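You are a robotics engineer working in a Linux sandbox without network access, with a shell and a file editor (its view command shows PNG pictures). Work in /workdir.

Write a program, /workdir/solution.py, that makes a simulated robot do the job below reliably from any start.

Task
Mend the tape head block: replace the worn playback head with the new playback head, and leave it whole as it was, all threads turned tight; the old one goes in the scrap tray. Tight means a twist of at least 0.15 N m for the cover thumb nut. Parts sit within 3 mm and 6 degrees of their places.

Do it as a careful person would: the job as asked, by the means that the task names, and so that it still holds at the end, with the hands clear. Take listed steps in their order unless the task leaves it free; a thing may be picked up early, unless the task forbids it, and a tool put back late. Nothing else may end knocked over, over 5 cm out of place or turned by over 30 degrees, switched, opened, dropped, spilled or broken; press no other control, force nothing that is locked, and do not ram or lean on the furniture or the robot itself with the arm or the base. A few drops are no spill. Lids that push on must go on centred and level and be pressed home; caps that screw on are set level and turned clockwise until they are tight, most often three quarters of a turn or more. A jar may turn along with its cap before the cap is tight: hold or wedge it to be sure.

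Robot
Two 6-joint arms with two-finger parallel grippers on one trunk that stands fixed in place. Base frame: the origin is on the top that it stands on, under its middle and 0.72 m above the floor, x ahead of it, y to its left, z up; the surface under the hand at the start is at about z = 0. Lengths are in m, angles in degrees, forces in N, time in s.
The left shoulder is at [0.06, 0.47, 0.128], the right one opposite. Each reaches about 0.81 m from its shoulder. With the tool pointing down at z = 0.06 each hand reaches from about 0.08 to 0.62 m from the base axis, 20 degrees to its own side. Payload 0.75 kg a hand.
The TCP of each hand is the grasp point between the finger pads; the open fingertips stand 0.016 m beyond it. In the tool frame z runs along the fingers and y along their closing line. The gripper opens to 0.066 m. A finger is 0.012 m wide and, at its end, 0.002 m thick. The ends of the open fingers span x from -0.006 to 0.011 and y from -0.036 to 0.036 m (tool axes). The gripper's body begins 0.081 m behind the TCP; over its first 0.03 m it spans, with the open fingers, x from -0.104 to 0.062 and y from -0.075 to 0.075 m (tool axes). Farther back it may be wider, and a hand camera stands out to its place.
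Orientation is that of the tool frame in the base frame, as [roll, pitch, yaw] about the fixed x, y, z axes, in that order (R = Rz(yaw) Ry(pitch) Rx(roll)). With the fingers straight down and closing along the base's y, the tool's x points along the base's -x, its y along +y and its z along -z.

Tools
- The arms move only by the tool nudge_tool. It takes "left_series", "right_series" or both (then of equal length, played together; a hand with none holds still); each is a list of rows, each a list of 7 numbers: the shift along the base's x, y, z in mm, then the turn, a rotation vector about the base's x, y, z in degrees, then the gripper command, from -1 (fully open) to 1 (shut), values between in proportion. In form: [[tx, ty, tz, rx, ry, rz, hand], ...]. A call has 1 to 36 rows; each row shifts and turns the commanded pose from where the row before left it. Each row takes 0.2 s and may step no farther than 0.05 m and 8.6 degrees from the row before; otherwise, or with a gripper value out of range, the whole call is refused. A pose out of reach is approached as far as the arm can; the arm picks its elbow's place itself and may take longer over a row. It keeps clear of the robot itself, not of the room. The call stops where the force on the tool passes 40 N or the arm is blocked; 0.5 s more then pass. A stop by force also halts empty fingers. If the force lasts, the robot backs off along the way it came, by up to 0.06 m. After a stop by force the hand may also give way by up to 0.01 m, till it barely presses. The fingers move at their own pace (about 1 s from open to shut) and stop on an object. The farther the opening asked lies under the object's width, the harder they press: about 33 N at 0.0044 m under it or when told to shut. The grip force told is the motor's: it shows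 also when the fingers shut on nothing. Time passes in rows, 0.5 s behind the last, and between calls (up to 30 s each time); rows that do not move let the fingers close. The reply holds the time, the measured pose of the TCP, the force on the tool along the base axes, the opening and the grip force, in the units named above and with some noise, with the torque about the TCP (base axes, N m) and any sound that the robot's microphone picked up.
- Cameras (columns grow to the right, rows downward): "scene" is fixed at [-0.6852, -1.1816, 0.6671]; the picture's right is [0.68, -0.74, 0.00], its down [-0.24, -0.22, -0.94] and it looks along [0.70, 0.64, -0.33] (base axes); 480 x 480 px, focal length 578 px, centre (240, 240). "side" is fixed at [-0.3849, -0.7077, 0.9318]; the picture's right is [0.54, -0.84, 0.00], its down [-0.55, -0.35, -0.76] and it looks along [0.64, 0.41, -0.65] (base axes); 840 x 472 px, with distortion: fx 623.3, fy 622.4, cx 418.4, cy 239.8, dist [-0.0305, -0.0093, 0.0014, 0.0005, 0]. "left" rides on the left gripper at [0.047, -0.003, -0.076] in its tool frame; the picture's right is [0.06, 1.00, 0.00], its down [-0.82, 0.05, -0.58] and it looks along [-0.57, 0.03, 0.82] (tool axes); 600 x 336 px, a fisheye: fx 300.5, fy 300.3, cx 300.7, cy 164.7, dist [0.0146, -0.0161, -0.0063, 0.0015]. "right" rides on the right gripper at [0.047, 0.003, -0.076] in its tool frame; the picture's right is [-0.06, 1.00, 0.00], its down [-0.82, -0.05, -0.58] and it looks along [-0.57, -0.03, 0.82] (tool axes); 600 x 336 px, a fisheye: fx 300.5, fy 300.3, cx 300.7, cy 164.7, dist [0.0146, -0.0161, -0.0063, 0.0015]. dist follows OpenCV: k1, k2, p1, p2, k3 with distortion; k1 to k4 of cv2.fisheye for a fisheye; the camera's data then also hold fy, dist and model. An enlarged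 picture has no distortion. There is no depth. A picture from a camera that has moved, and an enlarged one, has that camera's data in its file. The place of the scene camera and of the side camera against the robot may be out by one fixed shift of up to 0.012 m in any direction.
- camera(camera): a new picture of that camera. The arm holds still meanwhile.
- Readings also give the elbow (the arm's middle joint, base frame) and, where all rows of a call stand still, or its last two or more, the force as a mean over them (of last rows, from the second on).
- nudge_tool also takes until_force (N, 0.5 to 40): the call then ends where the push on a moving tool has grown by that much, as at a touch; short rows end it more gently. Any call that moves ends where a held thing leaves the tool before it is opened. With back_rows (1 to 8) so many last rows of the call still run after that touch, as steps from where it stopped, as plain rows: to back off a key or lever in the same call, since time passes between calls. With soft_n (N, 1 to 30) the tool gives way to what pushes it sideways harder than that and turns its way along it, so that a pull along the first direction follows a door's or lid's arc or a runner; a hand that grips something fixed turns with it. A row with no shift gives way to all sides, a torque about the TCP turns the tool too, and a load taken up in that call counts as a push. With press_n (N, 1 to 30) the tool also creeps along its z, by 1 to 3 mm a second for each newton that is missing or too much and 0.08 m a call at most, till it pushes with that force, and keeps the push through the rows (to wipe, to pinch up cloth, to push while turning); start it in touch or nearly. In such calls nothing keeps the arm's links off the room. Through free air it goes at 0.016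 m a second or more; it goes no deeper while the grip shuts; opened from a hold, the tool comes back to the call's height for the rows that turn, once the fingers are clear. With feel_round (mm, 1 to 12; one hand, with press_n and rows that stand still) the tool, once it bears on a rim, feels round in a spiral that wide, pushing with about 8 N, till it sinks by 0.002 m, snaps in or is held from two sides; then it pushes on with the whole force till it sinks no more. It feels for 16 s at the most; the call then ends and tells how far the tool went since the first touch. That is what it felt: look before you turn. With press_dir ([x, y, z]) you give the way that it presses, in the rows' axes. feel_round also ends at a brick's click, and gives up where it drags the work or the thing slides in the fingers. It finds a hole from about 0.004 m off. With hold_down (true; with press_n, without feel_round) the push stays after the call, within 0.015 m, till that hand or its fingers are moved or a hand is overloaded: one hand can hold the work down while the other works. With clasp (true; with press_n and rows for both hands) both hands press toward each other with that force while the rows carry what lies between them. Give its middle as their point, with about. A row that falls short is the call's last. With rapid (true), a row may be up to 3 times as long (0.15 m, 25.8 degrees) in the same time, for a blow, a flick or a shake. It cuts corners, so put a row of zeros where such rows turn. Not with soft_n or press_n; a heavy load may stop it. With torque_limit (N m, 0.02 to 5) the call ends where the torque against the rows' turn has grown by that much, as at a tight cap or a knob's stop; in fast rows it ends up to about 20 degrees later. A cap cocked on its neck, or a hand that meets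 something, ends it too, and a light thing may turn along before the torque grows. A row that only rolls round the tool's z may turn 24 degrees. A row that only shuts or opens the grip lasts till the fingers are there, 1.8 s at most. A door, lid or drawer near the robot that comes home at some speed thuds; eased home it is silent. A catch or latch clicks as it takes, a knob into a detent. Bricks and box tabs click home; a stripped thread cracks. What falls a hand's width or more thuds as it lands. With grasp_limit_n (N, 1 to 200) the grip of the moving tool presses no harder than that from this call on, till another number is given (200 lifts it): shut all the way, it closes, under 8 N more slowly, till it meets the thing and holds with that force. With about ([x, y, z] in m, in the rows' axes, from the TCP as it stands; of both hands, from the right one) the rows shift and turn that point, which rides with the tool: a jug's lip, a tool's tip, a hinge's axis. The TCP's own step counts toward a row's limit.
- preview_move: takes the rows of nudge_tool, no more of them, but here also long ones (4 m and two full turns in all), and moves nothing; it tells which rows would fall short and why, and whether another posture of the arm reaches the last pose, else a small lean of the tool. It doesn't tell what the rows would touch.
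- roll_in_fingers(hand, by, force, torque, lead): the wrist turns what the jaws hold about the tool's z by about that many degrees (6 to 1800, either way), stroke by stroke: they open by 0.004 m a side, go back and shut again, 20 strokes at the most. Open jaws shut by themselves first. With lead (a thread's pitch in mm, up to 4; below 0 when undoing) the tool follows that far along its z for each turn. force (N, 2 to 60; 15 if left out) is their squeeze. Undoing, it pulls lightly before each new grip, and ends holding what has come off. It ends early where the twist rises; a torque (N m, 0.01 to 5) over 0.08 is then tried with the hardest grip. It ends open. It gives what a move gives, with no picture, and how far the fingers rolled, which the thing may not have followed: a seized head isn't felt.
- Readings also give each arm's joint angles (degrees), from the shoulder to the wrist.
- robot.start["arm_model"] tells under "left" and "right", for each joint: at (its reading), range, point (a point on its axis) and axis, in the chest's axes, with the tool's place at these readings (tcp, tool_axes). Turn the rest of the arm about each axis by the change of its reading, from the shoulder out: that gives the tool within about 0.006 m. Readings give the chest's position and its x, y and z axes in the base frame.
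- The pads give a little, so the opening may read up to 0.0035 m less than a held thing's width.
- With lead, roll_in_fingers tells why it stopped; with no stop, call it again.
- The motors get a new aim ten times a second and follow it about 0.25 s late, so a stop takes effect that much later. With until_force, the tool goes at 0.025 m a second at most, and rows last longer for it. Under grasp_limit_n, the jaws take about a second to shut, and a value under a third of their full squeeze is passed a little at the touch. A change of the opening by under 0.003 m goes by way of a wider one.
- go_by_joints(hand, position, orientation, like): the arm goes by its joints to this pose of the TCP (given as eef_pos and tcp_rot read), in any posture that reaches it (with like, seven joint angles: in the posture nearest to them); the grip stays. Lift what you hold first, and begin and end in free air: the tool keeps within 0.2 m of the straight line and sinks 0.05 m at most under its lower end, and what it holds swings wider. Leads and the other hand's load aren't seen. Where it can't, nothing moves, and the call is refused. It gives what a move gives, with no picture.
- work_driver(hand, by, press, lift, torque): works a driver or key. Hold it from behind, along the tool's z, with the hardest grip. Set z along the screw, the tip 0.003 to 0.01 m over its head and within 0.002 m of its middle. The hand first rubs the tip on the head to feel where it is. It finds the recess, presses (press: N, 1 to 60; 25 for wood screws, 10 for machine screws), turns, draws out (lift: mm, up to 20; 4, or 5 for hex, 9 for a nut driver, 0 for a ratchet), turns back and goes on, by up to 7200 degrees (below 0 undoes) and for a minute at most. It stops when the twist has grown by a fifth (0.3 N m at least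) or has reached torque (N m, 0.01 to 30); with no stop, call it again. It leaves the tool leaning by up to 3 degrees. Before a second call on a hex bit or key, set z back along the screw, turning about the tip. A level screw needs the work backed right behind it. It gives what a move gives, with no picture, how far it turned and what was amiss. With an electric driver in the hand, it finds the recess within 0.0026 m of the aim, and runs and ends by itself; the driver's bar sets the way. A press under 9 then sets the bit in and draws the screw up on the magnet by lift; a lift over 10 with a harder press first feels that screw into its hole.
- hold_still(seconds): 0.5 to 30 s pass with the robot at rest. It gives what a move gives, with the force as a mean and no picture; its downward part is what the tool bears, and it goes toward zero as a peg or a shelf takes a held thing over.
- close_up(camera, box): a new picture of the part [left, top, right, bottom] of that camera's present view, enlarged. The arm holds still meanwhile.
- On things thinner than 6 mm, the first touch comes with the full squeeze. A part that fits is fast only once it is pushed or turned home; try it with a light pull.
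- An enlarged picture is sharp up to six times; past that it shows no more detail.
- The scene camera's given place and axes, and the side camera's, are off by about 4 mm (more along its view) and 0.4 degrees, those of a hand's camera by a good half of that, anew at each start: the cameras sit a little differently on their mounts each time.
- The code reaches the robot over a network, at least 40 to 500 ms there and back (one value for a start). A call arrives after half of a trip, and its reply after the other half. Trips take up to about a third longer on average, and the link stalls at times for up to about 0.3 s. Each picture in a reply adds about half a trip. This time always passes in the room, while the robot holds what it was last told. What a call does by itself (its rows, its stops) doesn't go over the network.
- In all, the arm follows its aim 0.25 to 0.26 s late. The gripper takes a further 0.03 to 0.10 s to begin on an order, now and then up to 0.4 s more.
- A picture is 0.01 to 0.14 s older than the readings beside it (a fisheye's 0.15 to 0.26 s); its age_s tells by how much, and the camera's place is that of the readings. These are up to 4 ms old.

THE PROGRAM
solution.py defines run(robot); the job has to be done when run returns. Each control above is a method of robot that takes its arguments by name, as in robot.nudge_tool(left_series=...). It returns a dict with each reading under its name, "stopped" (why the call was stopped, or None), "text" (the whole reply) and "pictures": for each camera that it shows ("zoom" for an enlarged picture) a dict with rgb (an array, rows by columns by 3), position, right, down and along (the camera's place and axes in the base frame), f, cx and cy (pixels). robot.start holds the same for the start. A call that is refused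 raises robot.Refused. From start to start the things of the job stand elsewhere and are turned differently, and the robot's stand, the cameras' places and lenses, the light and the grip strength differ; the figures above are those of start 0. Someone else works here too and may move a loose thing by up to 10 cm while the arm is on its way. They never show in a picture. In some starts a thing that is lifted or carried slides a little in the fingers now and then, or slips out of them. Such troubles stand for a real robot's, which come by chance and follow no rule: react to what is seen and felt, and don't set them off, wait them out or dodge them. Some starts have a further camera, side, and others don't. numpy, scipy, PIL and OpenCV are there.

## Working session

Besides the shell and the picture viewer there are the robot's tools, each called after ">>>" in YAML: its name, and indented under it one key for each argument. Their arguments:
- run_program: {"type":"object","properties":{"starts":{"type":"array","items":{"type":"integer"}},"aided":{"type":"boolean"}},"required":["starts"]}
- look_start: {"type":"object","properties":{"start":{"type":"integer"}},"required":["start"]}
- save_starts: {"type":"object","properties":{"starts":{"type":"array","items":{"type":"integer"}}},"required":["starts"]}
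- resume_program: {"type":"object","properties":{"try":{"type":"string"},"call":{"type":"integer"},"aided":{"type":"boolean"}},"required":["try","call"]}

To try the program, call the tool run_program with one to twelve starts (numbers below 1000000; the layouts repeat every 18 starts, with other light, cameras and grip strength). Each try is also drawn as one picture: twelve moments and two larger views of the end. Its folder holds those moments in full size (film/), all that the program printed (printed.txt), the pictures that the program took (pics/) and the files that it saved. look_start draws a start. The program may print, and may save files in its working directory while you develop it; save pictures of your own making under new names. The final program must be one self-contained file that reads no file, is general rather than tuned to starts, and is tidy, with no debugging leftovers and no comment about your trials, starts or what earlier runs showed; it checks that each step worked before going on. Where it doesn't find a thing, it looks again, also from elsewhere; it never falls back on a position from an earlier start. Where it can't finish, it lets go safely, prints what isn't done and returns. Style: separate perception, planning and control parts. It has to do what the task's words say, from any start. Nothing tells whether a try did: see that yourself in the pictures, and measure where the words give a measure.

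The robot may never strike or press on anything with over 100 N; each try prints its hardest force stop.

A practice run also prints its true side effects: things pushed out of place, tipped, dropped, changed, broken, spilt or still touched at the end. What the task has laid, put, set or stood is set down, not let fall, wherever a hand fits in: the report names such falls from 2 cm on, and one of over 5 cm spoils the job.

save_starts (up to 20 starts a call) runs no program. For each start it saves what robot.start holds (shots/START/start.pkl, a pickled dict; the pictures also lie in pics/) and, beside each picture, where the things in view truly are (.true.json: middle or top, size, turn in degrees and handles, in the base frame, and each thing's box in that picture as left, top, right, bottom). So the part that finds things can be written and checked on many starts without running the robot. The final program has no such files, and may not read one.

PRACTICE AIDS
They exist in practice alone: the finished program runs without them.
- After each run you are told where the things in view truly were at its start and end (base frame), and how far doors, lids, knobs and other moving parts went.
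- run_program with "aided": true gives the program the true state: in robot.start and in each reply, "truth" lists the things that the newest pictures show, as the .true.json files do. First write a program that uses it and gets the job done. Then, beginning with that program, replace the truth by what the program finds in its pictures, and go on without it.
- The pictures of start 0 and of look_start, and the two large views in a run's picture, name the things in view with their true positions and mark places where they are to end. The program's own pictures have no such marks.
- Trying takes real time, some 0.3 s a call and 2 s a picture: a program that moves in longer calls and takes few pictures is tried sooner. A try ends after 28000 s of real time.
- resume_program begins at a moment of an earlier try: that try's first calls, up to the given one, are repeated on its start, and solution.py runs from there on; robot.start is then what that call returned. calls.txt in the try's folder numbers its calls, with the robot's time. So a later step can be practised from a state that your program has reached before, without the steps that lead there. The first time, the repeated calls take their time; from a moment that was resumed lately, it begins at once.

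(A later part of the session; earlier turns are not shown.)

```bash
cd /workdir; cat dev/new/02_shape.py dev/new/03_models.py dev/new/04_view.py dev/new/05_fit.py
```

```text
# ======================================================================================================================
# Perception: models of the things
# ======================================================================================================================

class Shape:
    """A rigid thing as convex solids, which hide what is behind them, with points on its edges and coloured faces."""

    def __init__(self, spacing=2.0):
        self.spacing = spacing * MM
        self.solids = []
        self.edges = np.zeros((0, 14))  # point, tangent, two face normals, whether the surface is smooth, weight
        self.paint = np.zeros((0, 7))  # point, normal, area

    @property
    def corners(self):
        return np.vstack([corners for *_, corners in self.solids])

    def _edge(self, a, b, normal_a, normal_b, smooth, weight):
        if weight > 0:
            length = np.linalg.norm(b - a)
            count = max(1, round(length / self.spacing))
            rest = [*(b - a) / length, *normal_a, *normal_b, smooth, weight * min(1.0, 1.5 * length / self.spacing)]
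            points = a + np.outer((np.arange(count) + 0.5) / count, b - a)
            self.edges = np.vstack([self.edges, np.hstack([points, np.tile(rest, (count, 1))])])

    def _face(self, corner, side_a, side_b):
        """Colours a parallelogram."""
        shares = [(np.arange(count) + 0.5) / count
                  for count in (1 + int(np.linalg.norm(side) / (4 * self.spacing)) for side in (side_a, side_b))]
        points = corner + plane_grid(*shares, 0).reshape(-1, 3)[:, :2] @ [side_a, side_b]
        normal = np.cross(side_a, side_b)
        rest = [*unit(normal), np.linalg.norm(normal) / len(points)]
        self.paint = np.vstack([self.paint, np.hstack([points, np.tile(rest, (len(points), 1))])])

    def _solid(self, planes, offsets, corners):
        middle = (corners.min(0) + corners.max(0)) / 2
        self.solids.append((planes, offsets, middle, np.linalg.norm(corners - middle, axis=1).max(), corners))

    def prism(self, outline, bottom, top, weights=(1, 1, 1), painted=False):
        """Adds an upright prism; the weights tell how well its bottom, side and top edges show."""
        ring = np.asarray(outline, float) * MM
        along = np.roll(ring, -1, 0) - ring
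        normals = unit(np.column_stack([along[:, 1], -along[:, 0], 0 * along[:, 0]]))
        low, high = at_height(ring, bottom * MM), at_height(ring, top * MM)
        for i, normal in enumerate(normals):
            j = (i + 1) % len(ring)
            self._edge(low[i], low[j], normal, -UP, False, weights[0])
            self._edge(low[i], high[i], normal, normals[i - 1], normal @ normals[i - 1] > 0.85, weights[1])
            self._edge(high[i], high[j], normal, UP, False, weights[2])
            if painted:
                self._face(low[i], low[j] - low[i], high[i] - low[i])
        if painted:
            self._face(high.min(0), *np.diag(np.ptp(high, axis=0))[:2])
        offsets = np.concatenate([np.sum(normals * low, 1), [top * MM, -bottom * MM]])
        self._solid(np.vstack([normals, UP, -UP]), offsets, np.vstack([low, high]))
        return self

    def mark(self, points, normal=UP, weight=1.0, closed=True):
        """Adds a line drawn on a face."""
        points = np.asarray(points, float) * MM
        for i in range(len(points) - (not closed)):
            self._edge(points[i], points[(i + 1) % len(points)], normal, normal, False, weight)
        return self

    def add(self, other, pose, painted=False):
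        """Adds another shape at a pose."""
        def carried(rows, vectors):
            turned = [rows[:, k:k + 3] @ pose[:3, :3].T for k in range(3, 3 + 3 * vectors, 3)]
            return np.hstack([apply(pose, rows[:, :3]), *turned, rows[:, 3 + 3 * vectors:]])
        self.edges = np.vstack([self.edges, carried(other.edges, 3)])
        if painted:
            self.paint = np.vstack([self.paint, carried(other.paint, 1)])
        for planes, offsets, _, _, corners in other.solids:
            planes = planes @ pose[:3, :3].T
            self._solid(planes, offsets + planes @ pose[:3, 3], apply(pose, corners))
        return self

    def hides(self, eye, points, margin=-0.15 * MM):
        """Which of the points the solids, grown by a margin, hide from the eye."""
        hidden = np.zeros(len(points), bool)
        rays = points - eye
        directions = unit(rays)
        for planes, offsets, middle, radius, _ in self.solids:
            miss = np.sum((middle - eye) ** 2) - (directions @ (middle - eye)) ** 2
            near = np.flatnonzero((miss < (radius + abs(margin)) ** 2) & ~hidden)
            if len(near):
                rate = rays[near] @ planes.T
                rate[np.abs(rate) < 1e-12] = 1e-12
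                crossing = (offsets + margin - planes @ eye) / rate
                enter = np.where(rate < 0, crossing, 0).max(1)
                leave = np.where(rate > 0, crossing, 1).min(1)
                hidden[near[enter < np.minimum(leave, 1)]] = True
        return hidden

    def edges_seen_from(self, eye):
        """The edge points that the shape itself leaves in view of the eye."""
        sight = unit(eye - self.edges[:, :3])
        a, b = np.sum(self.edges[:, 6:9] * sight, 1), np.sum(self.edges[:, 9:12] * sight, 1)
        edges = self.edges[np.where(self.edges[:, 12] > 0, (a > 0) != (b > 0), np.maximum(a, b) > 0.03)]
        return edges[~self.hides(eye, edges[:, :3])]

    def paint_seen_from(self, eye):
        """The coloured points in view of the eye, and the area that each of them shows to it."""
        areas = self.paint[:, 6] * np.sum(self.paint[:, 3:6] * unit(eye - self.paint[:, :3]), 1)
        shown = (areas > 0) & ~self.hides(eye, self.paint[:, :3])
        return self.paint[shown, :3], areas[shown]


def rectangle(length, width, x=0.0, y=0.0):
    return np.array([[-1, -1], [1, -1], [1, 1], [-1, 1]]) * [length / 2, width / 2] + [x, y]


def circle(diameter, x=0.0, y=0.0, sides=24):
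    angles = np.arange(sides) * 2 * np.pi / sides
    return np.column_stack([np.cos(angles), np.sin(angles)]) * diameter / 2 * (1 + 3.3 / sides ** 2) + [x, y]


def at_height(outline, z):
    return np.column_stack([outline, np.full(len(outline), z)])
STUDS = (-88.0, 88.0)
PLAY = 48.0
THREAD = 6 * MM  # how far a nut rises before it is free of its stud's thread


def head_shape():
    """A tape head standing on its plug, its curved face toward -y."""
    def outline(half):
        radius = (half ** 2 + 4.8 ** 2) / (2 * 4.8)
        angles = np.linspace(-1, 1, 9) * np.arcsin(half / radius)
        face = np.column_stack([radius * np.sin(angles), radius * (1 - np.cos(angles)) - half])
        return np.vstack([face, [[half, half], [-half, half]]])
    shape = Shape(1.5).prism(rectangle(12, 12), 0.7, 7, (0.5, 0.7, 0)).prism(outline(10.7), 7, 29, (0.7, 0.7, 0))
    return shape.prism(outline(10.85), 29, 31.9, (1, 0.7, 1), painted=True)


def plate_shape():
    """The head block without the parts that come off, its tape guides toward -y."""
    shape = Shape(2.5).prism(rectangle(209.2, 119.1), 4.3, 15.8, (0.5, 0.5, 1))
    for side in (-1, 1):
        for y in (-51.2, 51.2):
            shape.mark(at_height(circle(5.2, side * 96.3, y, 12), 17.2))
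        shape.prism(circle(16, side * 80, -41), 17, 41.3, (0, 0, 0))
        shape.prism(circle(20, side * 80, -41), 41.3, 43.3, (0, 0, 1))
        shape.mark(at_height(circle(8.45, side * 80, -41, 12), 43.3))
    for x in STUDS:
        shape.prism(circle(13.5, x, 0), 17, 58, (0, 0.5, 0.7)).prism(circle(6, x, 0, 12), 58, 73.3, (0, 0.3, 0.3))
    for x in (-PLAY, 0, PLAY):
        shape.prism(rectangle(24.1, 24.1, x), 17, 26.3, (1, 0.7, 0.5))
        shape.mark(at_height(rectangle(13.8, 13.8, x), 26.3), weight=0.3)
    for x in (-PLAY, 0):
        shape.add(head_shape(), flat(x * MM, 0, 19 * MM))
    return shape


def cover_shape():
    shape = Shape(2.5).prism(rectangle(200, 47.7), 0.4, 4, painted=True)
    for x in STUDS:
        shape.mark(at_height(circle(7.5, x, 0, 16), 4))
    return shape.prism(rectangle(55, 14.6), 4, 17.8, (0.5, 0.5, 0.7))


def nut_shape():
    shape = Shape(1.5).prism(circle(20.8), 0.2, 15.1, (0.7, 0.7, 1))
    for z, normal in ((15.1, UP), (0.2, -UP)):
        shape.mark(at_height(circle(6.7, sides=12), z), normal)
    return shape


def shield_shape():
    """The hum shield, open below, its window toward -y."""
    shape = Shape(1.5).prism(rectangle(31.2, 31.2), 0.3, 39, (1, 0.7, 0.8), painted=True)
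    shape.mark(at_height(rectangle(26, 26), 0.3), -UP)
    window = [(-12.6, -15.6, 12), (12.6, -15.6, 12), (12.6, -15.6, 35.4), (-12.6, -15.6, 35.4)]
    return shape.mark(window, np.array([0.0, -1.0, 0.0]))


def tray_shape():
    shape = Shape(2.5).prism(rectangle(124, 104), 0, 4, (0, 0, 0.5), painted=True)
    for side in (-1, 1):
        shape.prism(rectangle(3, 104, side * 63.5, 0), 0, 22, (0.5, 0, 0.8))
        shape.prism(rectangle(124, 3, 0, side * 53.5), 0, 22, (0.5, 0, 0.8))
    return shape


def finger_shape(gap):
    """The outline of the fingertips as the hand's camera sees it, in the tool's frame."""
    shape = Shape(1.5)
    for side in (-1, 1):
        for line in ([(9.1, 0, 15.5), (-1.05, 0, 14.9), (-15.5, 3.9, -27.3)], [(9.1, 1.1, 15.5), (14.7, 13.3, -12.6)]):
            shape.mark((np.array(line) + [0, gap / MM / 2, 0]) * [1, side, 1], unit([0.57, 0, -0.82]), closed=False)
    return shape


FINGER_PIECES = (
    ((9.1, 0, 15.5), (-1.05, 0, 14.9), (9.1, 1.1, 15.5), (-27.5, 7.1, -62), (20, 25, -39), (21.5, 4.5, -44)),
    ((21.5, 4.5, -44), (27, 5, -50), (27.5, 70, -50), (-27.5, 7.1, -62), (-10, 70, -70), (25, 5, -66)),
)


def finger_points(gap, pieces=FINGER_PIECES, steps=8):
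    """For each convex piece of the two fingers, points that fill it, in the tool's frame."""
    shares = np.linspace(0, 1, steps)[:, None, None, None]
    for side in (-1, 1):
        for piece in pieces:
            corners = (np.array(piece) * MM + [0, gap / 2, 0]) * [1, side, 1]
            yield (corners * shares + corners[:, None] * (1 - shares)).reshape(-1, 3)
# ======================================================================================================================
# Perception: pictures
# ======================================================================================================================

# Hue, its leeway and the least saturation of each colour, all taken against the colour of the table.
COLOURS = {'teal': (163, 22, 0.22), 'red': (-4, 14, 0.6), 'blue': (120, 22, 0.28), 'brass': (-70, 20, 0.35),
           'brown': (-20, 22, 0.18), 'wood': (-45, 20, 0.22)}


def ramp(value, low, high):
    return np.clip((value - low) / (high - low), 0, 1)


class View:
    """A picture with its camera."""

    def __init__(self, picture):
        rgb = picture['rgb'][:, :, :3].astype(np.float32)
        self.size = np.array(rgb.shape[1::-1])
        axes = np.column_stack([picture['right'], picture['down'], picture['along']])
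        self.pose_as_read = frame(picture['position'], Rotation.from_matrix(axes).as_matrix())
        self.focal = np.array([picture['f'], picture.get('fy', picture['f'])])
        self.centre = np.array([picture['cx'], picture['cy']]) - 0.5
        self.fisheye = np.asarray(picture['dist'], float) if picture.get('model') == 'fisheye' else None
        self.tone = cv2.GaussianBlur(np.sqrt(rgb + 8), (0, 0), 0.7)
        soft = cv2.GaussianBlur(rgb, (0, 0), 1.0) + 6
        self.chroma, self.light = np.log(soft[..., ::2] / soft[..., 1:2]), soft.mean(2)
        self.blocked = np.zeros(rgb.shape[:2], bool)

    def project(self, points):
        """The pixels of points given in the camera's frame."""
        if self.fisheye is None:
            plane = np.clip(points[..., :2] / np.maximum(points[..., 2:], 1e-4), -50, 50)
        else:
            radius = np.maximum(np.hypot(points[..., 0], points[..., 1]), 1e-9)
            angle = np.minimum(np.arctan2(radius, points[..., 2]), 1.45)
            plane = points[..., :2] * (angle * np.polyval([*self.fisheye[::-1], 1], angle ** 2) / radius)[..., None]
        return plane * self.focal + self.centre

    def block_fingers(self, tool_in_camera, gap):
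        """Rules out the pixels that the fingers cover, and the dark corners of the lens."""
        mask = np.zeros(self.blocked.shape, np.uint8)
        for points in finger_points(gap):
            points = apply(tool_in_camera, points)
            pixels = np.rint(np.clip(self.project(points[points[:, 2] > 0.004]), -4000, 4000)).astype(np.int32)
            cv2.fillConvexPoly(mask, cv2.convexHull(pixels), 1)
        self.blocked = ndimage.binary_dilation(mask, iterations=int(3 + self.focal[0] / 200))
        if self.fisheye is not None:
            rows, columns = np.indices(mask.shape)
            self.blocked |= np.hypot(columns - self.centre[0], rows - self.centre[1]) > self.focal[0]

    def shows(self, pixels, border=3):
        """Which pixels lie in the picture and clear of the fingers."""
        inside = np.all((pixels >= border) & (pixels <= self.size - 1 - border), -1)
        index = np.clip(np.rint(pixels), 0, self.size - 1).astype(int)
        return inside & ~self.blocked[index[..., 1], index[..., 0]]

    def outlines(self):
        """Where the picture has sharp edges away from the fingers; shadows have none."""
        detail = cv2.GaussianBlur(self.tone, (0, 0), 1.0) - cv2.GaussianBlur(self.tone, (0, 0), 3.5)
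        return np.float32((np.abs(detail).max(2) > 0.35) & ~ndimage.binary_dilation(self.blocked, iterations=6))

    def likeness(self, colour, table):
        """How well each pixel matches a colour, from 0 to 1, given the chroma and brightness of the table."""
        chroma = self.chroma - table[:2].astype(np.float32)
        saturation, light = np.linalg.norm(chroma, axis=2), self.light / np.float32(table[2])
        if colour == 'table':
            return ramp(saturation, 0.1, 0.05) * ramp(light, 0.25, 0.35)
        if colour is None:
            contrast = np.abs(np.log(light / cv2.GaussianBlur(light, (0, 0), 12)))
            return np.maximum(ramp(saturation, 0.06, 0.12), ramp(contrast, 0.2, 0.4))
        hue, leeway, least = COLOURS[colour]
        miss = np.abs(wrap(np.degrees(np.arctan2(chroma[..., 1], chroma[..., 0])) - hue))
        return ramp(miss, 1.5 * leeway, leeway) * ramp(saturation, 0.7 * least, 1.2 * least)


def sample(image, pixels):
    pixels = pixels.astype(np.float32)
    return cv2.remap(image, pixels[..., 0], pixels[..., 1], cv2.INTER_LINEAR, borderMode=cv2.BORDER_REPLICATE)
# ======================================================================================================================
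# Perception: fitting models to pictures
# ======================================================================================================================

def clarity(strength):
    """How sure an edge of this strength is, from 0 to 1."""
    return strength ** 2 / (strength ** 2 + 0.25 ** 2)


class Trace:
    """The edges of a shape as a view would show them, with the shape at a pose in the camera's frame."""

    def __init__(self, view, shape, pose, screens=()):
        edges = shape.edges_seen_from(inv(pose)[:3, 3])
        points = apply(pose, edges[:, :3])
        keep = (points[:, 2] > 0.01) & view.shows(view.project(points))
        for screen, screen_pose in screens:
            back = inv(screen_pose)
            keep[keep] = ~screen.hides(back[:3, 3], apply(back, points[keep]), margin=0.0)
        edges, points = edges[keep], points[keep]
        self.view, self.pixels = view, view.project(points)
        along = view.project(points + 1e-4 * edges[:, 3:6] @ pose[:3, :3].T) - self.pixels
        self.along = unit(along)
        self.across = self.along[:, ::-1] * [1, -1]
        self.weights = edges[:, 13] * np.minimum(np.linalg.norm(along, axis=1) * shape.spacing / 1e-4 / 5.0, 1.0)
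        slope = np.stack([np.sum((view.project(points + 1e-5 * axis) - self.pixels) * self.across, 1) / 1e-5
                          for axis in pose[:3, :3].T], 1)
        self.slopes = np.hstack([slope, np.cross(edges[:, :3], slope)])

    def contrast(self, reach):
        """The strength of edges at whole pixels across each edge point, from -reach to reach."""
        lines = self.pixels[:, None] + np.arange(-reach - 1, reach + 2)[:, None] * self.across[:, None]
        taps = [sample(self.view.tone, lines + k * self.along[:, None]) for k in (-2, 0, 2)]
        profile = sum(taps) / 3
        across = np.linalg.norm(profile[:, 2:] - profile[:, :-2], axis=2) / 2
        along = np.linalg.norm(taps[2] - taps[0], axis=2)[:, 1:-1] / 4
        return np.maximum(across - along, 0) * self.view.shows(lines[:, 1:-1], 1)

    def match(self, tolerance):
        """For each edge point the offset to the likeliest edge in the picture, and the trust in it."""
        reach = int(np.ceil(2.5 * tolerance)) + 2
        strength = self.contrast(reach)
        left, middle, right = strength[:, :-2], strength[:, 1:-1], strength[:, 2:]
        peak = (middle > left) & (middle >= right)
        offsets = np.arange(1 - reach, reach) + peak * (left - right) / np.minimum(left + right - 2 * middle, -1e-6) / 2
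        odds = peak * clarity(middle) * np.exp(-0.5 * (offsets / tolerance) ** 2)
        best = (np.arange(len(odds)), odds.argmax(1))
        return offsets[best], odds[best] ** 2 / (odds.sum(1) + 1e-6)


@dataclass
class Fit:
    """A pose, its covariance in its own frame, and the share of the shape's edges that the picture bears out."""
    pose: np.ndarray
    covariance: np.ndarray
    support: float = 0.0
    length: float = 0.0

    @property
    def evidence(self):
        return (self.support - 0.35) * self.length


def refine(view, shape, guess, prior, screens, start, tolerances=(5, 3.5, 2.5, 1.8, 1.2, 1.0, 1.0)):
    """Draws the shape's edges onto those in the picture, held to a guess by a prior covariance."""
    pose, stiffness = start, np.linalg.inv(prior)
    for tolerance in tolerances:
        trace = Trace(view, shape, pose, screens)
        if trace.weights.sum() < 6:
            return Fit(guess, prior)
        offsets, trust = trace.match(tolerance)
        pull, step = untwist(inv(pose) @ guess), np.zeros(6)
        for _ in range(3):
            misfit = (offsets - trace.slopes @ step) / tolerance
            weights = trust * trace.weights / (1 + misfit ** 2) / (4 * tolerance ** 2)
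            information = trace.slopes.T @ (trace.slopes * weights[:, None]) + stiffness
            step = np.linalg.solve(information, trace.slopes.T @ (weights * offsets) + stiffness @ pull)
        pose = pose @ twist(step)
    return Fit(pose, np.linalg.inv(information), np.average(trust, weights=trace.weights), trace.weights.sum())


def search(view, shape, guess, prior, screens=()):
    """Fits a shape near a guess. Blur changes a thing's apparent size, so the distance that this gives is doubted."""
    eye = inv(guess)[:3, 3]
    along_sight = np.append(eye, [0, 0, 0]) * 1.5 * np.linalg.norm(eye) / view.focal[0] / np.ptp(shape.edges[:, :2])
    doubt = np.outer(along_sight, along_sight)
    fit = comb(view, shape, guess, prior + doubt, screens)
    return Fit(fit.pose, fit.covariance + 2 * doubt, fit.support, fit.length)


def comb(view, shape, guess, prior, screens):
    """Looks through the spread of the prior, from coarse to fine, and refines the best poses found there."""
    trace = Trace(view, shape, guess, screens)
    if trace.weights.sum() < 6:
        return Fit(guess, prior)
    root = np.linalg.cholesky(prior)
    slopes = trace.slopes @ root
    wander = np.sqrt(np.average(np.sum(slopes ** 2, 1), weights=trace.weights))
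    if wander < 2.0:
        return refine(view, shape, guess, prior, screens, guess, (3, 2, 1.4, 1.0, 1.0))
    reach = int(min(3.5 * wander, 120)) + 4
    chosen = np.arange(0, len(slopes), max(1, len(slopes) // 350))
    clear = clarity(trace.contrast(reach)[chosen])
    clear = np.maximum(clear - cv2.blur(clear, (21, 1)), 0).astype(np.float32)
    slopes, weights = slopes[chosen], trace.weights[chosen] / trace.weights[chosen].sum()
    gram = slopes.T @ (slopes * weights[:, None])
    random = np.random.default_rng(0)
    pool, blur = random.normal(size=(4000, 6)) * 1.2, max(wander / 4, 1.5)
    while True:
        field = cv2.GaussianBlur(clear, (0, 0), sigmaX=blur, sigmaY=1e-3) * blur
        index = np.clip(np.rint(pool @ slopes.T).astype(int) + reach, 0, 2 * reach)
        scores = field[np.arange(len(field)), index] @ weights - 0.002 * np.sum(pool ** 2, 1)
        rest, best = pool[np.argsort(-scores)[:600]], []
        while len(rest) and len(best) < 12:
            best.append(rest[0])
            rest = rest[np.sum((rest - rest[0]) @ gram * (rest - rest[0]), 1) > max(blur, 2.5) ** 2]
        if blur <= 1.5:
            break
        jitter = np.linalg.cholesky(np.linalg.inv(gram * 3 / blur ** 2 + np.eye(6)))
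        pool = np.vstack([best] + [centre + random.normal(size=(200, 6)) @ jitter.T for centre in best])
        blur = max(blur / 1.6, 1.5)
    fits = [refine(view, shape, guess, prior, screens, guess @ twist(root @ draw)) for draw in best[:3]]
    return max(fits, key=lambda fit: fit.support)


class Sweep:
    """Slides a thing, lying in various ways, over a level square and scores its edges and colour at every place."""
    DIRECTIONS = 12

    def __init__(self, look, thing, centre, radius, allowed):
        """The last argument tells for points on the square whether the thing could lie there."""
        self.view, self.camera, self.shape, self.centre = look, look.camera, thing.shape, centre
        extent = np.linalg.norm(self.shape.corners, axis=1).max()
        pixel = np.linalg.norm(self.camera[:3, 3] - centre) / look.focal[0]
        self.cell = max(min(extent / 30, 3 * MM), 2 * pixel)
        self.reach, self.border = int(radius / self.cell), int(extent / self.cell) + 2
        self.tone = cv2.GaussianBlur(look.tone, (0, 0), 0.35 * self.cell / pixel)
        self.colour = look.colour(thing.colour)
        self.allowed = allowed(self.grid(self.reach, 0))
        self.layers = {}

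    def grid(self, reach, level):
        steps = np.arange(-reach, reach + 1) * self.cell
        return self.centre + plane_grid(steps, steps, level * self.cell)

    def layer(self, level):
        """What speaks for an edge in each direction, and last for the colour, in a plane above the square."""
        if level not in self.layers:
            pixels = self.view.project(apply(inv(self.camera), self.grid(self.reach + self.border, level)))
            down, right = np.gradient(sample(self.tone, pixels), axis=(0, 1))
            maps = []
            for angle in np.arange(self.DIRECTIONS) * np.pi / self.DIRECTIONS:
                across, along = (np.linalg.norm(down * np.float32(a) + right * np.float32(b), axis=2)
                                 for a, b in ((-np.sin(angle), np.cos(angle)), (np.cos(angle), np.sin(angle))))
                clear = clarity(np.maximum(across - 1.5 * along, 0) / 2)
                maps.append(clear - 0.6 * cv2.blur(clear, (9, 9)) - 0.15)
            maps.append(sample(self.colour, pixels) - 0.35)
            self.layers[level] = np.array(maps) * self.view.shows(pixels)
        return self.layers[level]

    def best_place(self, lie):
        """The highest score of the thing lying as in a pose about the origin, and its pose where it has that score."""
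        eye = self.camera[:3, 3] - self.centre
        edges = self.shape.edges_seen_from(apply(inv(lie), eye))
        paint, areas = self.shape.paint_seen_from(apply(inv(lie), eye))
        stride = 1 + len(edges) // 140
        points, tangents = apply(lie, edges[::stride, :3]), edges[::stride, 3:6] @ lie[:3, :3].T
        tangents -= (points - eye) * tangents[:, 2:] / (points - eye)[:, 2:]
        kinds = np.rint(np.arctan2(tangents[:, 1], tangents[:, 0]) / np.pi * self.DIRECTIONS) % self.DIRECTIONS
        weights = edges[::stride, 13] * stride * np.minimum(np.linalg.norm(tangents, axis=1), 1) * self.shape.spacing
        cells = np.rint(np.vstack([points, apply(lie, paint)]) / self.cell).astype(int) + [self.border, self.border, 0]
        kinds = np.concatenate([kinds, np.full(len(paint), -1)]).astype(int)
        weights = np.concatenate([weights, areas / (8 * self.cell)]).astype(np.float32)
        scores, size = np.where(self.allowed, 0, -1).astype(np.float32), len(self.allowed)
        for (x, y, level), kind, weight in zip(cells.tolist(), kinds, weights):
            scores += weight * self.layer(level)[kind, x:x + size, y:y + size]
        best = np.array(np.unravel_index(scores.argmax(), scores.shape))
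        return scores.max(), frame(self.centre) @ flat(*(best - self.reach) * self.cell) @ lie

    def best_places(self, lies):
        scores, poses = zip(*map(self.best_place, lies))
        return np.array(scores), poses
```

```bash
cd /workdir; cat dev/new/00_head.py dev/new/01_geom.py dev/new/07_world.py; cat dev/harness.py; cat dev/ev.sh dev/vf.py dev/sumrun.py
```

```text
"""Mends the tape head block: takes it apart, swaps the worn playback head for the new one and rebuilds it.

The hand cameras find every part by fitting a model of its edges. The same fits calibrate the soft arms as they work.
Lengths are in metres and angles in degrees; the outlines of the models are in millimetres.
"""
from contextlib import suppress
from dataclasses import dataclass

import cv2
import numpy as np
from scipy import ndimage
from scipy.spatial.transform import Rotation

MM = 0.001
UP = np.array([0.0, 0.0, 1.0])


class Trouble(Exception):
    """A step did not work out."""


class OutOfSight(Trouble):
    """No camera can be brought to a spot."""
# ======================================================================================================================
# Geometry
# ======================================================================================================================

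def unit(vector):
    vector = np.asarray(vector, float)
    return vector / np.maximum(np.linalg.norm(vector, axis=-1, keepdims=True), 1e-12)


def wrap(degrees):
    return (degrees + 180.0) % 360.0 - 180.0


def rot(vector):
    """The rotation matrix of a rotation vector in degrees."""
    return cv2.Rodrigues(np.radians(np.asarray(vector, float)))[0]


def frame(position=(0, 0, 0), axes=None):
    pose = np.eye(4)
    pose[:3, 3] = position
    if axes is not None:
        pose[:3, :3] = axes
    return pose


def flat(x, y, z=0.0, yaw=0.0):
    """A level frame."""
    return frame((x, y, z), rot((0, 0, yaw)))


def inv(pose):
    return frame(-pose[:3, :3].T @ pose[:3, 3], pose[:3, :3].T)


def apply(pose, points):
    return np.asarray(points, float) @ pose[:3, :3].T + pose[:3, 3]


def raised(pose, height):
    return flat(0, 0, height) @ pose


def drawn_back(tool, distance):
    """The tool's pose moved back along its fingers."""
    return tool @ flat(0, 0, -distance)


def twist(step):
    """The frame displaced by a step (shift in m, turn in radians)."""
    return frame(step[:3], rot(np.degrees(step[3:])))


def untwist(pose):
    return np.concatenate([pose[:3, 3], Rotation.from_matrix(pose[:3, :3]).as_rotvec()])


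def apart(pose, other):
    """The distance and the angle between two poses."""
    step = untwist(inv(pose) @ other)
    return np.linalg.norm(step[:3]), np.degrees(np.linalg.norm(step[3:]))


def adjoint(pose):
    """Carries a small step from the pose's own frame into its parent frame."""
    matrix = np.zeros((6, 6))
    matrix[:3, :3] = matrix[3:, 3:] = pose[:3, :3]
    matrix[:3, 3:] = np.cross(pose[:3, 3], pose[:3, :3].T).T
    return matrix


def spread(shift_mm, turn_deg, axes=None):
    """The covariance of a step with these standard deviations, along the axes of a frame if one is given."""
    sigma = np.concatenate([np.broadcast_to(shift_mm, 3) * MM, np.radians(np.broadcast_to(turn_deg, 3))])
    carry = np.eye(6) if axes is None else adjoint(axes)
    return carry @ np.diag(sigma ** 2) @ carry.T


def plane_grid(xs, ys, z):
    return np.stack(np.broadcast_arrays(xs[:, None], ys[None], z), -1)
class World:
    """A Kalman filter over the errors of the arms and cameras and the poses of the things."""

    def __init__(self):
        self.values, self.slots = {}, {}
        self.covariance = np.zeros((0, 0))

    def __getitem__(self, name):
        return self.values[name]

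    def declare(self, name, value, covariance):
        """Takes in a pose or a vector, forgetting what was known of it."""
        if name not in self.slots:
            self.slots[name] = slice(len(self.covariance), len(self.covariance) + len(covariance))
            self.covariance = np.pad(self.covariance, (0, len(covariance)))
        slot = self.slots[name]
        self.values[name] = value
        self.covariance[slot, :] = self.covariance[:, slot] = 0
        self.covariance[slot, slot] = covariance

    def loosen(self, name, covariance):
        self.covariance[self.slots[name], self.slots[name]] += covariance

    def _matrix(self, slopes):
        matrix = np.zeros((6, len(self.covariance)))
        for name, slope in slopes.items():
            matrix[:, self.slots[name]] += slope
        return matrix

    def expect(self, model):
        """The pose that the model of a measurement predicts, and its covariance."""
        pose, slopes = model(self.values)
        matrix = self._matrix(slopes)
        return pose, matrix @ self.covariance @ matrix.T

    def learn(self, model, fit):
        """Takes in a measured pose."""
        values, change = self.values, np.zeros(len(self.covariance))
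        noise = fit.covariance + spread(0.1, 0.03)
        for _ in range(3):
            pose, slopes = model(values)
            matrix = self._matrix(slopes)
            gain = np.linalg.solve(matrix @ self.covariance @ matrix.T + noise, matrix @ self.covariance).T
            change = gain @ (untwist(inv(pose) @ fit.pose) + matrix @ change)
            values = {name: value @ twist(change[self.slots[name]]) if value.ndim == 2
                      else value + change[self.slots[name]] for name, value in self.values.items()}
        rest = np.eye(len(change)) - gain @ matrix
        self.values, self.covariance = values, rest @ self.covariance @ rest.T + gain @ noise @ gain.T


class Limb:
    """Where an arm and its camera truly are, given what the motors read."""

    def __init__(self, side, start, world):
        self.side, self.world = side, world
        self.chain = Chain(start['arm_model'][side], np.array(start['chest position']))
        self.joints, self.mount = side + ' joints', side + ' mount'
        self.table_colour, self.learnt_at = None, None
        mount = inv(tool_reading(start, side)) @ View(start['pictures'][side]).pose_as_read
        world.declare(self.mount, mount, spread(2.2, 0.25))
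        world.declare(self.joints, np.zeros(8), np.diag(np.radians([2, 2, 2, 2, 2, 2, 4, 4]) ** 2))

    def levers(self, angles):
        """The lever of the hand's weight about each joint."""
        tool, points, axes = self.chain.joints(angles)
        return np.sum(np.cross(tool[:3, 3] - 0.09 * tool[:3, 2] - points, -UP) * axes, 1)

    def error_slopes(self, angles):
        """How each joint's error grows with its offset and with the give of shoulder and elbow under weight."""
        return np.hstack([np.eye(6), np.diag(self.levers(angles))[:, 1:3]])

    def true_angles(self, angles, values=None):
        return angles + np.degrees(self.error_slopes(angles) @ (values or self.world.values)[self.joints])

    def readings_for(self, true):
        """What the motors read when the joints truly stand at these angles."""
        angles = true
        for _ in range(3):
            angles = angles + true - self.true_angles(angles)
        return angles

    def tool(self, angles):
        return self.chain.forward(self.true_angles(angles))

    def moved_to(self, angles):
        """Trusts the joints' errors less, the farther the joints have gone since these were last measured."""
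        if self.learnt_at is not None:
            travel = np.append(np.abs(angles - self.learnt_at), [0, 0])
            self.world.loosen(self.joints, np.diag(np.radians(0.008) ** 2 * travel))
        self.learnt_at = angles

    def sight_of(self, name, angles):
        """The model of a thing's pose in the camera's frame."""
        def model(values):
            true = self.true_angles(angles, values)
            in_tool = inv(self.chain.forward(true)) @ values[name]
            in_camera = inv(values[self.mount]) @ in_tool
            joints = -adjoint(inv(in_tool)) @ self.chain.jacobian(true) @ self.error_slopes(angles)
            return in_camera, {name: np.eye(6), self.mount: -adjoint(inv(in_camera)), self.joints: joints}
        return model

    def sight_of_held(self, name):
        """The same for a thing whose pose is kept in the tool's frame."""
        def model(values):
            in_camera = inv(values[self.mount]) @ values[name]
            return in_camera, {name: np.eye(6), self.mount: -adjoint(inv(in_camera))}
        return model

    def sight_of_fingers(self, values):
        return inv(values[self.mount]), {self.mount: -adjoint(values[self.mount])}


class Look(View):
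    """A picture from a hand's camera, with the readings of its arm."""

    def __init__(self, picture, limb, angles, gap):
        super().__init__(picture)
        self.limb, self.angles, self.gap = limb, angles, gap
        self.block_fingers(inv(limb.world[limb.mount]), gap)

    @property
    def camera(self):
        return self.limb.tool(self.angles) @ self.limb.world[self.limb.mount]

    def colour(self, name):
        return self.likeness(name, self.limb.table_colour)

    def at(self, image, points):
        """The image's values at a grid of points in the room, and which of these points the picture shows."""
        pixels = self.project(apply(inv(self.camera), points))
        return sample(image, pixels), self.shows(pixels)

    def colour_share(self, thing, pose):
        """How much of a thing's coloured faces has its colour here, with the thing at a pose in the camera's frame."""
        points, areas = thing.shape.paint_seen_from(inv(pose)[:3, 3])
        pixels = self.project(apply(pose, points))[None]
        areas = areas * self.shows(pixels)[0]
        return sample(self.colour(thing.colour), pixels)[0] @ areas / areas.sum() if areas.any() else 0.0


def commonest_colour(looks):
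    """The chroma and brightness that fill most of the working area in these pictures: those of the table."""
    area = plane_grid(np.arange(0.1, 0.4, 0.01), np.arange(-0.35, 0.35, 0.01), 0.0)
    samples = [look.at(np.dstack([look.chroma, look.light]), area) for look in looks]
    colours = np.vstack([values[shown] for values, shown in samples])
    near = np.linalg.norm((colours - np.median(colours, 0))[:, :2], axis=1) < 0.08
    return np.median(colours[near] if near.any() else colours, 0)
import pickle, time, sys, types, traceback, builtins
RESUME=None
STEPS=None
np.set_printoptions(precision=1, suppress=True, linewidth=200)
_G=globals(); _LOG=[]; _EV=open('events.txt','a',buffering=1); _J=[None]; _N0=[0]; _TRUTH={}; _FITS=[]
class _Pk(pickle.Pickler):
    def persistent_id(s,o):
        if isinstance(o,type) and _G.get(o.__name__) is o and o.__module__==_G['__name__']: return o.__name__
        if isinstance(o,_Rec): return '_robot'
class _Un(pickle.Unpickler):
    def persistent_load(s,k): return _G[k]
def _ev(*a):
    t=_J[0].link.readings['time'] if _J[0] else 0
    builtins.print(f'#{_N0[0]+len(_LOG)} t{t:.0f}',*a,file=_EV)
def print(*a):
    _ev('**',*a); builtins.print(f'#{_N0[0]+len(_LOG)}',*[str(x)[:200] for x in a])
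class _Rec:
    def __init__(s,r): s.r=r; s.start=r.start; s.Refused=r.Refused
    def __getattr__(s,name):
        def f(**k):
            r=getattr(s.r,name)(**k)
            _LOG.append((name,k,{a:(b if a!='pictures' else {c:{e:f for e,f in d.items() if e!='rgb'} for c,d in b.items()}) for a,b in r.items()}))
            heard=[x for x in r['text'].splitlines() if x.startswith('heard')]
            heard+=[x for x in r['text'].splitlines() if 'out of reach' in x]
            if heard or r.get('stopped'): _ev('  !',heard,r.get('stopped'))
            return r
        return f
def _p(T): return f"{T[:3,3]*1000} yaw{np.degrees(np.arctan2(T[1,0],T[0,0])):.0f} up{T[2,2]:.2f}"
def _wrap(cls,name,after=None,before=None):
    f=getattr(cls,name)
    def g(s,*a,**k):
        if before: before(s,*a,**k)
        t=time.process_time(); r=f(s,*a,**k)
        if after: after(s,r,time.process_time()-t,*a,**k)
        return r
    setattr(cls,name,g)
_search=search; _last=[]
def search(view,shape,guess,prior,screens=()):
    f=_search(view,shape,guess,prior,screens); _last.append((f,untwist(inv(guess)@f.pose)))
    _FITS.append((_N0[0]+len(_LOG),getattr(view,'n',0),len(shape.edges),guess,f.pose,f.support,Trace(view,shape,guess,screens).pixels.astype(np.float32),Trace(view,shape,f.pose,screens).pixels.astype(np.float32),prior)); return f
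def _fits():
    o=' '.join(f"{f.support:.2f}/{f.length:.0f}"+(f"{e[:3]*1000}{np.degrees(e[3:])}" if len(_last)<3 else '') for f,e in _last); _last.clear(); return o
def _num(s,r,t,*a,**k): r.n=_N0[0]+len(_LOG)
_wrap(Arm,'look',_num)
_wrap(Eyes,'_follow',lambda s,r,t,look,name,*a,**k:_ev('  see',name,look.limb.side[0],r,_fits(),_p(s.world[name])),lambda s,*a,**k:_last and _ev('  fits',_fits()))
_wrap(Eyes,'_examine',lambda s,r,t,th,spot:_ev(' examine',th.name,spot*1000,r,_fits(),r and _p(s.world[th.name]),f'cpu{t:.0f}'))
_wrap(Eyes,'seating',lambda s,r,t,p,*a:_ev(' seating',p.name,_fits(),r is not None and untwist(r)*[1000,1000,1000,57.3,57.3,57.3]))
_wrap(Eyes,'calibrate',lambda s,r,t,l:_ev(' calibrated',l.side,np.degrees(s.world[l.joints]),s.world[l.mount][:3,3]*1000))
_wrap(Look,'colour_share',lambda s,r,t,*a:_ev('  colour',round(float(r),2)))
_wrap(Planner,'next_move',lambda s,r,t,p,*a:_ev(' plan',p.name,r.limb.side,'final' if r.final else 'halt',_p(r.pose),'grip z',r.grip.pose[:3,2],'q',r.limb.chain.inverse(r.pose@r.grip.pose).round(),f'cpu{t:.1f}'))
def _set(s,r,t,pose,*a,**k):
    e=untwist(inv(s.pose)@pose); _ev('  settle',len(_LOG)-s._n,e[:3]*1000,np.degrees(e[3:]))
_wrap(Arm,'settle',_set,lambda s,*a,**k:setattr(s,'_n',len(_LOG)))
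def _de(s,r,t,pose,tip,push=0):
    P=[inv(pose@tip)@s.limb.tool(s.chain.inverse(tool_reading(x[2],s.side)))@tip for x in _LOG[s._n-2:] if 'time' in x[2]][-(len(_LOG)-s._n+1):-1]
    _ev('  descend',push,' '.join('%.1f,%.1f,%.1f'%tuple(p[:3,3]*[1000,1000,-1000]) for p in P),'F',[round(x[2][s.side+'_contact_force'][2]) for x in _LOG[s._n:]])
_wrap(Arm,'descend',_de,lambda s,*a,**k:setattr(s,'_n',len(_LOG)))
_wrap(Eyes,'shows_bare',lambda s,r,t,*a:r or _ev('  not bare'))
_wrap(Arm,'feel_round',lambda s,r,t:_ev('  feel',[x for x in _LOG[-2][2]['text'].splitlines() if 'touch' in x]))
_wrap(Arm,'swing',lambda s,r,t,tr:_ev('  swing',s.side[0],len(tr),'top %.0f'%max(s.chain.forward(q)[2,3]*1000 for q in tr),'miss',(s.pose-s.chain.forward(tr[-1]))[:3,3]*1000))
_wrap(Hands,'close_on',lambda s,r,t,p,g:_ev(' closed',p.name,s.arm.gap,s.arm.link.readings[s.arm.side+'_grasp_force']))
def _tq(s,r,t,arm): _ev(' tighten',np.round([-tool_reading(x[2],arm.side)[:3,2]@x[2][arm.side+'_wrist_torque']*100 for x in _LOG[s._n:] if 'left_eef_pos' in x[2]]).astype(int).tolist(),'->%.2f'%r)
_wrap(Job,'tighten',_tq,lambda s,*a:setattr(s,'_n',len(_LOG)))
def _dump():
    pickle.dump(_LOG,open('log.pkl','wb')); pickle.dump(_FITS,open('fits.pkl','wb'))
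def _ck(s,name,*a):
    n=_N0[0]+len(_LOG); _ev('STEP',name,f'cpu{time.process_time():.0f}'); keep=s.eyes.outlook
    if name not in ('clear the view','find the head block','free the hands','clear the hands'):
        if not name.startswith('find'): s.eyes.outlook=[]
        _Pk(open(f'ck_{n}.pkl','wb')).dump((n,name,s)); s.eyes.outlook=keep
    _dump()
_wrap(Job,'attempt',None,_ck)
def run(robot):
    _G['_robot']=_Rec(robot)
    try:
        if RESUME:
            _N0[0],name,job=_Un(open(RESUME,'rb')).load(); steps=job.steps(); steps=steps[[s[0] for s in steps].index(name):]
        else:
            job=Job(_robot); steps=job.steps()
        _J[0]=job
        job.run(steps[:STEPS])
    except Exception:
        _ev(traceback.format_exc()); builtins.print(traceback.format_exc()[-900:])
    finally: _dump()
#!/bin/bash
# ev.sh run from to [width]
awk -v a=$2 -v b=$3 '{n=substr($1,2)+0; if (n>=a && n<=b) print}' /workdir/runs/$1/events.txt | sed 's/  */ /g;s/\[ /[/g;s/-0\. /0 /g;s/-0\.\]/0]/g' | cut -c1-${4:-200}
# vf.py run_folder out.png [scale] n[:k[,k]][@l,t,r,b] ... : draws the fits made on the pictures of these calls
import sys,pickle,glob,cv2,numpy as np
from PIL import Image
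run,out=sys.argv[1:3]; scale=float(sys.argv[3]); F=pickle.load(open(run+'/fits.pkl','rb')); ims=[]
cols=[(0,255,0),(255,255,0),(0,255,255),(255,0,255),(255,128,0),(80,80,255)]
ns=[int(l.split()[0]) for l in open(run+'/calls.txt') if l.split()[-1] in ('close_up','camera')]
files=sorted((f for f in glob.glob(run+'/pics/*.png') if '/000_' not in f),key=lambda f:int(f.split('/')[-1].split('_')[0]))
if len(ns)!=len(files): print('calls',len(ns),'files',len(files))
file=dict(zip(ns[::-1],files[::-1]))
for a in sys.argv[4:]:
    box=None
    if '@' in a: a,b=a.split('@'); box=[int(x) for x in b.split(',')]
    n,*ks=a.split(':'); n=int(n)
    f=[file[n]]
    im=np.array(Image.open(f[0]).convert('RGB')); box=box or [0,0,im.shape[1],im.shape[0]]
    im=cv2.resize(im[box[1]:box[3],box[0]:box[2]],None,fx=scale,fy=scale,interpolation=cv2.INTER_CUBIC)
    fs=[x for x in F if x[1]==n]
    print(n,[(i,x[2],round(x[5],2)) for i,x in enumerate(fs)])
    if ks: fs=[fs[int(k)] for k in ks[0].split(',') if k]
    for i,x in enumerate(fs):
        if len(x)>6:
            for p in x[7]:
                q=((p-box[:2]+0.5)*scale-0.5)*16; cv2.circle(im,(int(q[0]),int(q[1])),12,cols[i%6],-1,cv2.LINE_AA,4)
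    cv2.putText(im,str(n),(4,16),0,0.55,(255,0,0),2); ims.append(im)
H=max(i.shape[0] for i in ims);W=max(i.shape[1] for i in ims); c=min(len(ims),max(1,1700//W)); r=(len(ims)+c-1)//c
M=np.zeros((H*r,W*c,3),np.uint8)
for k,i in enumerate(ims): M[(k//c)*H:(k//c)*H+i.shape[0],(k%c)*W:(k%c)*W+i.shape[1]]=i
Image.fromarray(M).save(out)
import sys,re,glob,pickle,collections,numpy as np
for run in sorted(sum((glob.glob(f'/workdir/runs/{a}_*') for a in sys.argv[1:]),[])):
    ev=open(run+'/events.txt').read(); L=pickle.load(open(run+'/log.pkl','rb'))
    snd=collections.Counter(re.findall(r'heard: ([^\']*)',ev))
    F=sorted(((round(float(np.linalg.norm(r[s+'_contact_force']))),i+1) for i,(n,k,r) in enumerate(L) if 'time' in r for s in ('left','right')),reverse=True)[:2]
    feel=re.findall(r'#(\d+) t\d+ +feel',ev); halts=len(re.findall(r' halt ',ev))//2; miss=len(re.findall(r'examine.*\] False',ev))
    seat=[(m[0][:9],[float(x) for x in m[1].split()]) for m in re.findall(r'seating (\w+ ?\w*) .*\[([^\]]*)\]\n',ev)][2:]
    worst=max(((round(float(np.linalg.norm(v[:3])),1),n) for n,v in seat),default=None)
    oor=len(re.findall('out of reach, app',ev))
    print(run.split('/')[-1],dict(snd),'F',F,'feel',feel,'halts',halts,'falselead',miss,'oor',oor,'seat',worst,re.findall(r'cpu(\d+)\n',ev)[-1])
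```

```bash
cd /workdir; ls runs | tail -24; cat runs/029_start101/printed.txt | tail -30; echo; cat runs/029_start116/printed.txt | tail -30
```

```text
027_start16
027_start17
027_start7
027_start8
028_start12
028_start14
028_start15
028_start2
028_start35
028_start4
028_start5
028_start6
029_start100
029_start101
029_start103
029_start106
029_start108
029_start109
029_start111
029_start115
029_start116
029_start117
029_start119
029_start127
#171 Could not take off the cover yet: stopped in row 1 (left hand): the held thing left the tool; the commanded pose is now the measured one.
#175 Could not take off the cover yet: the head block is not where it was.
#305 Could not take off the cover yet: the head block was not found.
#423 Could not take off the cover yet: the head block was not found.
#541 Could not take off the cover yet: the head block was not found.
#663 Could not take off the cover yet: the head block was not found.
#781 Could not take off the cover yet: the head block was not found.
#899 Could not take off the cover yet: the head block was not found.
#899 Not done: take off the cover; take off the hum shield; put the worn head in the scrap tray; fit the new head; fit the hum shield; fit the cover; tighten the first nut; tighten the second nut.

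#161 Could not take off the cover yet: stopped in row 8 (right hand): the held thing left the tool; the commanded pose is now the measured one.
#171 Could not take off the cover yet: no arm can take the cover to its place.
#173 Could not take off the cover yet: no arm can take the cover to its place.
#175 Could not take off the cover yet: no arm can take the cover to its place.
#177 Could not take off the cover yet: no arm can take the cover to its place.
#179 Could not take off the cover yet: no arm can take the cover to its place.
#181 Could not take off the cover yet: no arm can take the cover to its place.
#183 Could not take off the cover yet: no arm can take the cover to its place.
#183 Not done: take off the cover; take off the hum shield; put the worn head in the scrap tray; fit the new head; fit the hum shield; fit the cover; tighten the first nut; tighten the second nut.
```

```bash
cd /workdir; dev/ev.sh 029_start101 155 180 260; echo; dev/ev.sh 029_start116 145 173 260; cat dev/build.sh
```

```text
#156 t493 STEP take off the cover cpu67
#156 t493 plan cover left final [408. 136. 0.] yaw-90 up1.00 grip z [0. 0. -1.] q [-44. 33. 82. 0. 65. 46.] cpu0.1
#157 t500 swing r 30 top 330 miss [0.2 -0.8 0.2]
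#158 t506 swing l 20 top 331 miss [1.4 0 5.1]
#159 t506 see head block l True 0.81/331[0.5 0 -0.8][0. 0 0.1] [196.2 -32.3 0 ] yaw-99 up1.00
#161 t509 see head block l True 0.81/221[0.2 -0.3 -0.7][0. 0. 0] [196. -32.3 0 ] yaw-99 up1.00
#164 t515 settle 3 [-0.2 -0.4 1.6] [0.1 -0.2 0.2]
#166 t519 settle 1 [0.8 -0.6 0.8] [0.1 0. 0.1]
#167 t520 closed cover 0.0151 33.2
#169 t522 see held l False 0.33/107 0.31/109 0.47/108 [3.8 0. 23.8] yaw180 up-1.00
#169 t522 plan cover left final [408. 136. 0.] yaw-90 up1.00 grip z [0. 0. -1.] q [-44. 33. 82. 0 65. 46.] cpu0.1
#170 t522 ! [] stopped in row 1 (left hand): the held thing left the tool; the commanded pose is now the measured one
#171 t525 ** Could not take off the cover yet: stopped in row 1 (left hand): the held thing left the tool; the commanded pose is now the measured one.
#174 t531 swing l 3 top 139 miss [0.4 -0.4 -1.1]
#175 t531 see head block l False 0.25/539[0.1 0.5 -0.9][0. 0 0] 0.12/431[-0.7 -10.2 -0.1][0. 0. 3.] [196. -32.3 0 ] yaw-99 up1.00
#175 t531 ** Could not take off the cover yet: the head block is not where it was.
#178 t538 swing l 6 top 182 miss [-0.2 -0.5 -0.9]
#179 t538 examine head block [196. -32.3 0. ] False 0.26/576[-4.5 5.9 -3.7][1.1 0.9 -1.4] False cpu2
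#180 t542 swing l 2 top 173 miss [-1.1 -0.6 -4.7]

#146 t447 descend 0.0 -0.4,0.9,7.9 1.1,0.5,3.1 2.0,0.6,-0.5 0.3,0.4,-0.5 F [-2, -2, 5, 4]
#148 t450 STEP take off the cover cpu64
#148 t450 plan cover right final [228. -584. 0.] yaw60 up1.00 grip z [0. 0. -1.] q [-35. -13. 148. 0. 45. 85.] cpu0.1
#149 t453 swing r 9 top 141 miss [-0.3 -2.3 1.6]
#150 t453 see head block r True 0.79/339[0 -0.3 -0.5][-0.1 0 0 ] [152.1 -80.6 -0.1] yaw-89 up1.00
#152 t455 see head block r True 0.79/224[0.1 0 -0.1][-0.1 0 0 ] [152.2 -80.7 -0.1] yaw-89 up1.00
#155 t461 settle 3 [-0.6 -0.4 0.8] [0. 0 0]
#156 t463 settle 0 [-0.1 -0.1 0. ] [0 -0.1 0 ]
#157 t464 closed cover 0.0155 32.9
#159 t466 see held r True 0.78/115[0.3 0 -0.1][0 0.1 0.1] [3.2 0. 23.1] yaw-0 up-1.00
#159 t466 plan cover right final [228. -584. 0.] yaw60 up1.00 grip z [0. 0. -1.] q [-35. -13. 148. 0. 45. 85.] cpu0.1
#160 t466 ! [] stopped in row 8 (right hand): the held thing left the tool; the commanded pose is now the measured one
#161 t470 ** Could not take off the cover yet: stopped in row 8 (right hand): the held thing left the tool; the commanded pose is now the measured one.
#164 t475 swing r 3 top 161 miss [1.4 -0.4 0.7]
#166 t477 swing r 3 top 162 miss [1.2 0.6 -0.4]
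#168 t483 swing r 17 top 155 miss [-0.3 -0.1 0.5]
#170 t491 swing r 30 top 152 miss [-0.5 1.5 -0.3]
#171 t491 colour 0.82
#171 t491 colour 0.95
#171 t491 colour 0.97
#171 t491 fits 0.71/254 0.71/254 0.83/231 0.88/251
#171 t491 see cover r True 0.70/253[0. 0.7 0 ][-0.1 0.2 0.3] [252.6 -109.1 -1.3] yaw-89 up1.00
#171 t491 see cover r True 0.82/231[-0.5 -0.5 0.7][0.1 0. 0 ] [252.3 -108.8 -0.8] yaw-89 up1.00
#171 t491 examine cover [252.6 -107. 0. ] True [252.3 -108.8 -0.1] yaw-89 up1.00 cpu3
#171 t491 ** Could not take off the cover yet: no arm can take the cover to its place.
#173 t496 ** Could not take off the cover yet: no arm can take the cover to its place.
#!/bin/bash
# build.sh [dev]: concatenates dev/new into solution.py; with dev, appends the logging harness
cd /workdir; python - "$@" <<'P'
import glob,sys
parts=[open(f).read().strip('\n') for f in sorted(glob.glob('dev/new/*.py'))]
text='\n\n\n'.join(parts)+'\n'
if len(sys.argv)>1: text+='\n\n'+open('dev/harness.py').read().replace('RESUME=None','RESUME='+(repr(sys.argv[2]) if len(sys.argv)>2 else 'None')).replace('STEPS=None','STEPS='+(sys.argv[3] if len(sys.argv)>3 else 'None'))
open('solution.py','w').write(text); print(len(text.splitlines()),'lines')
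P
```

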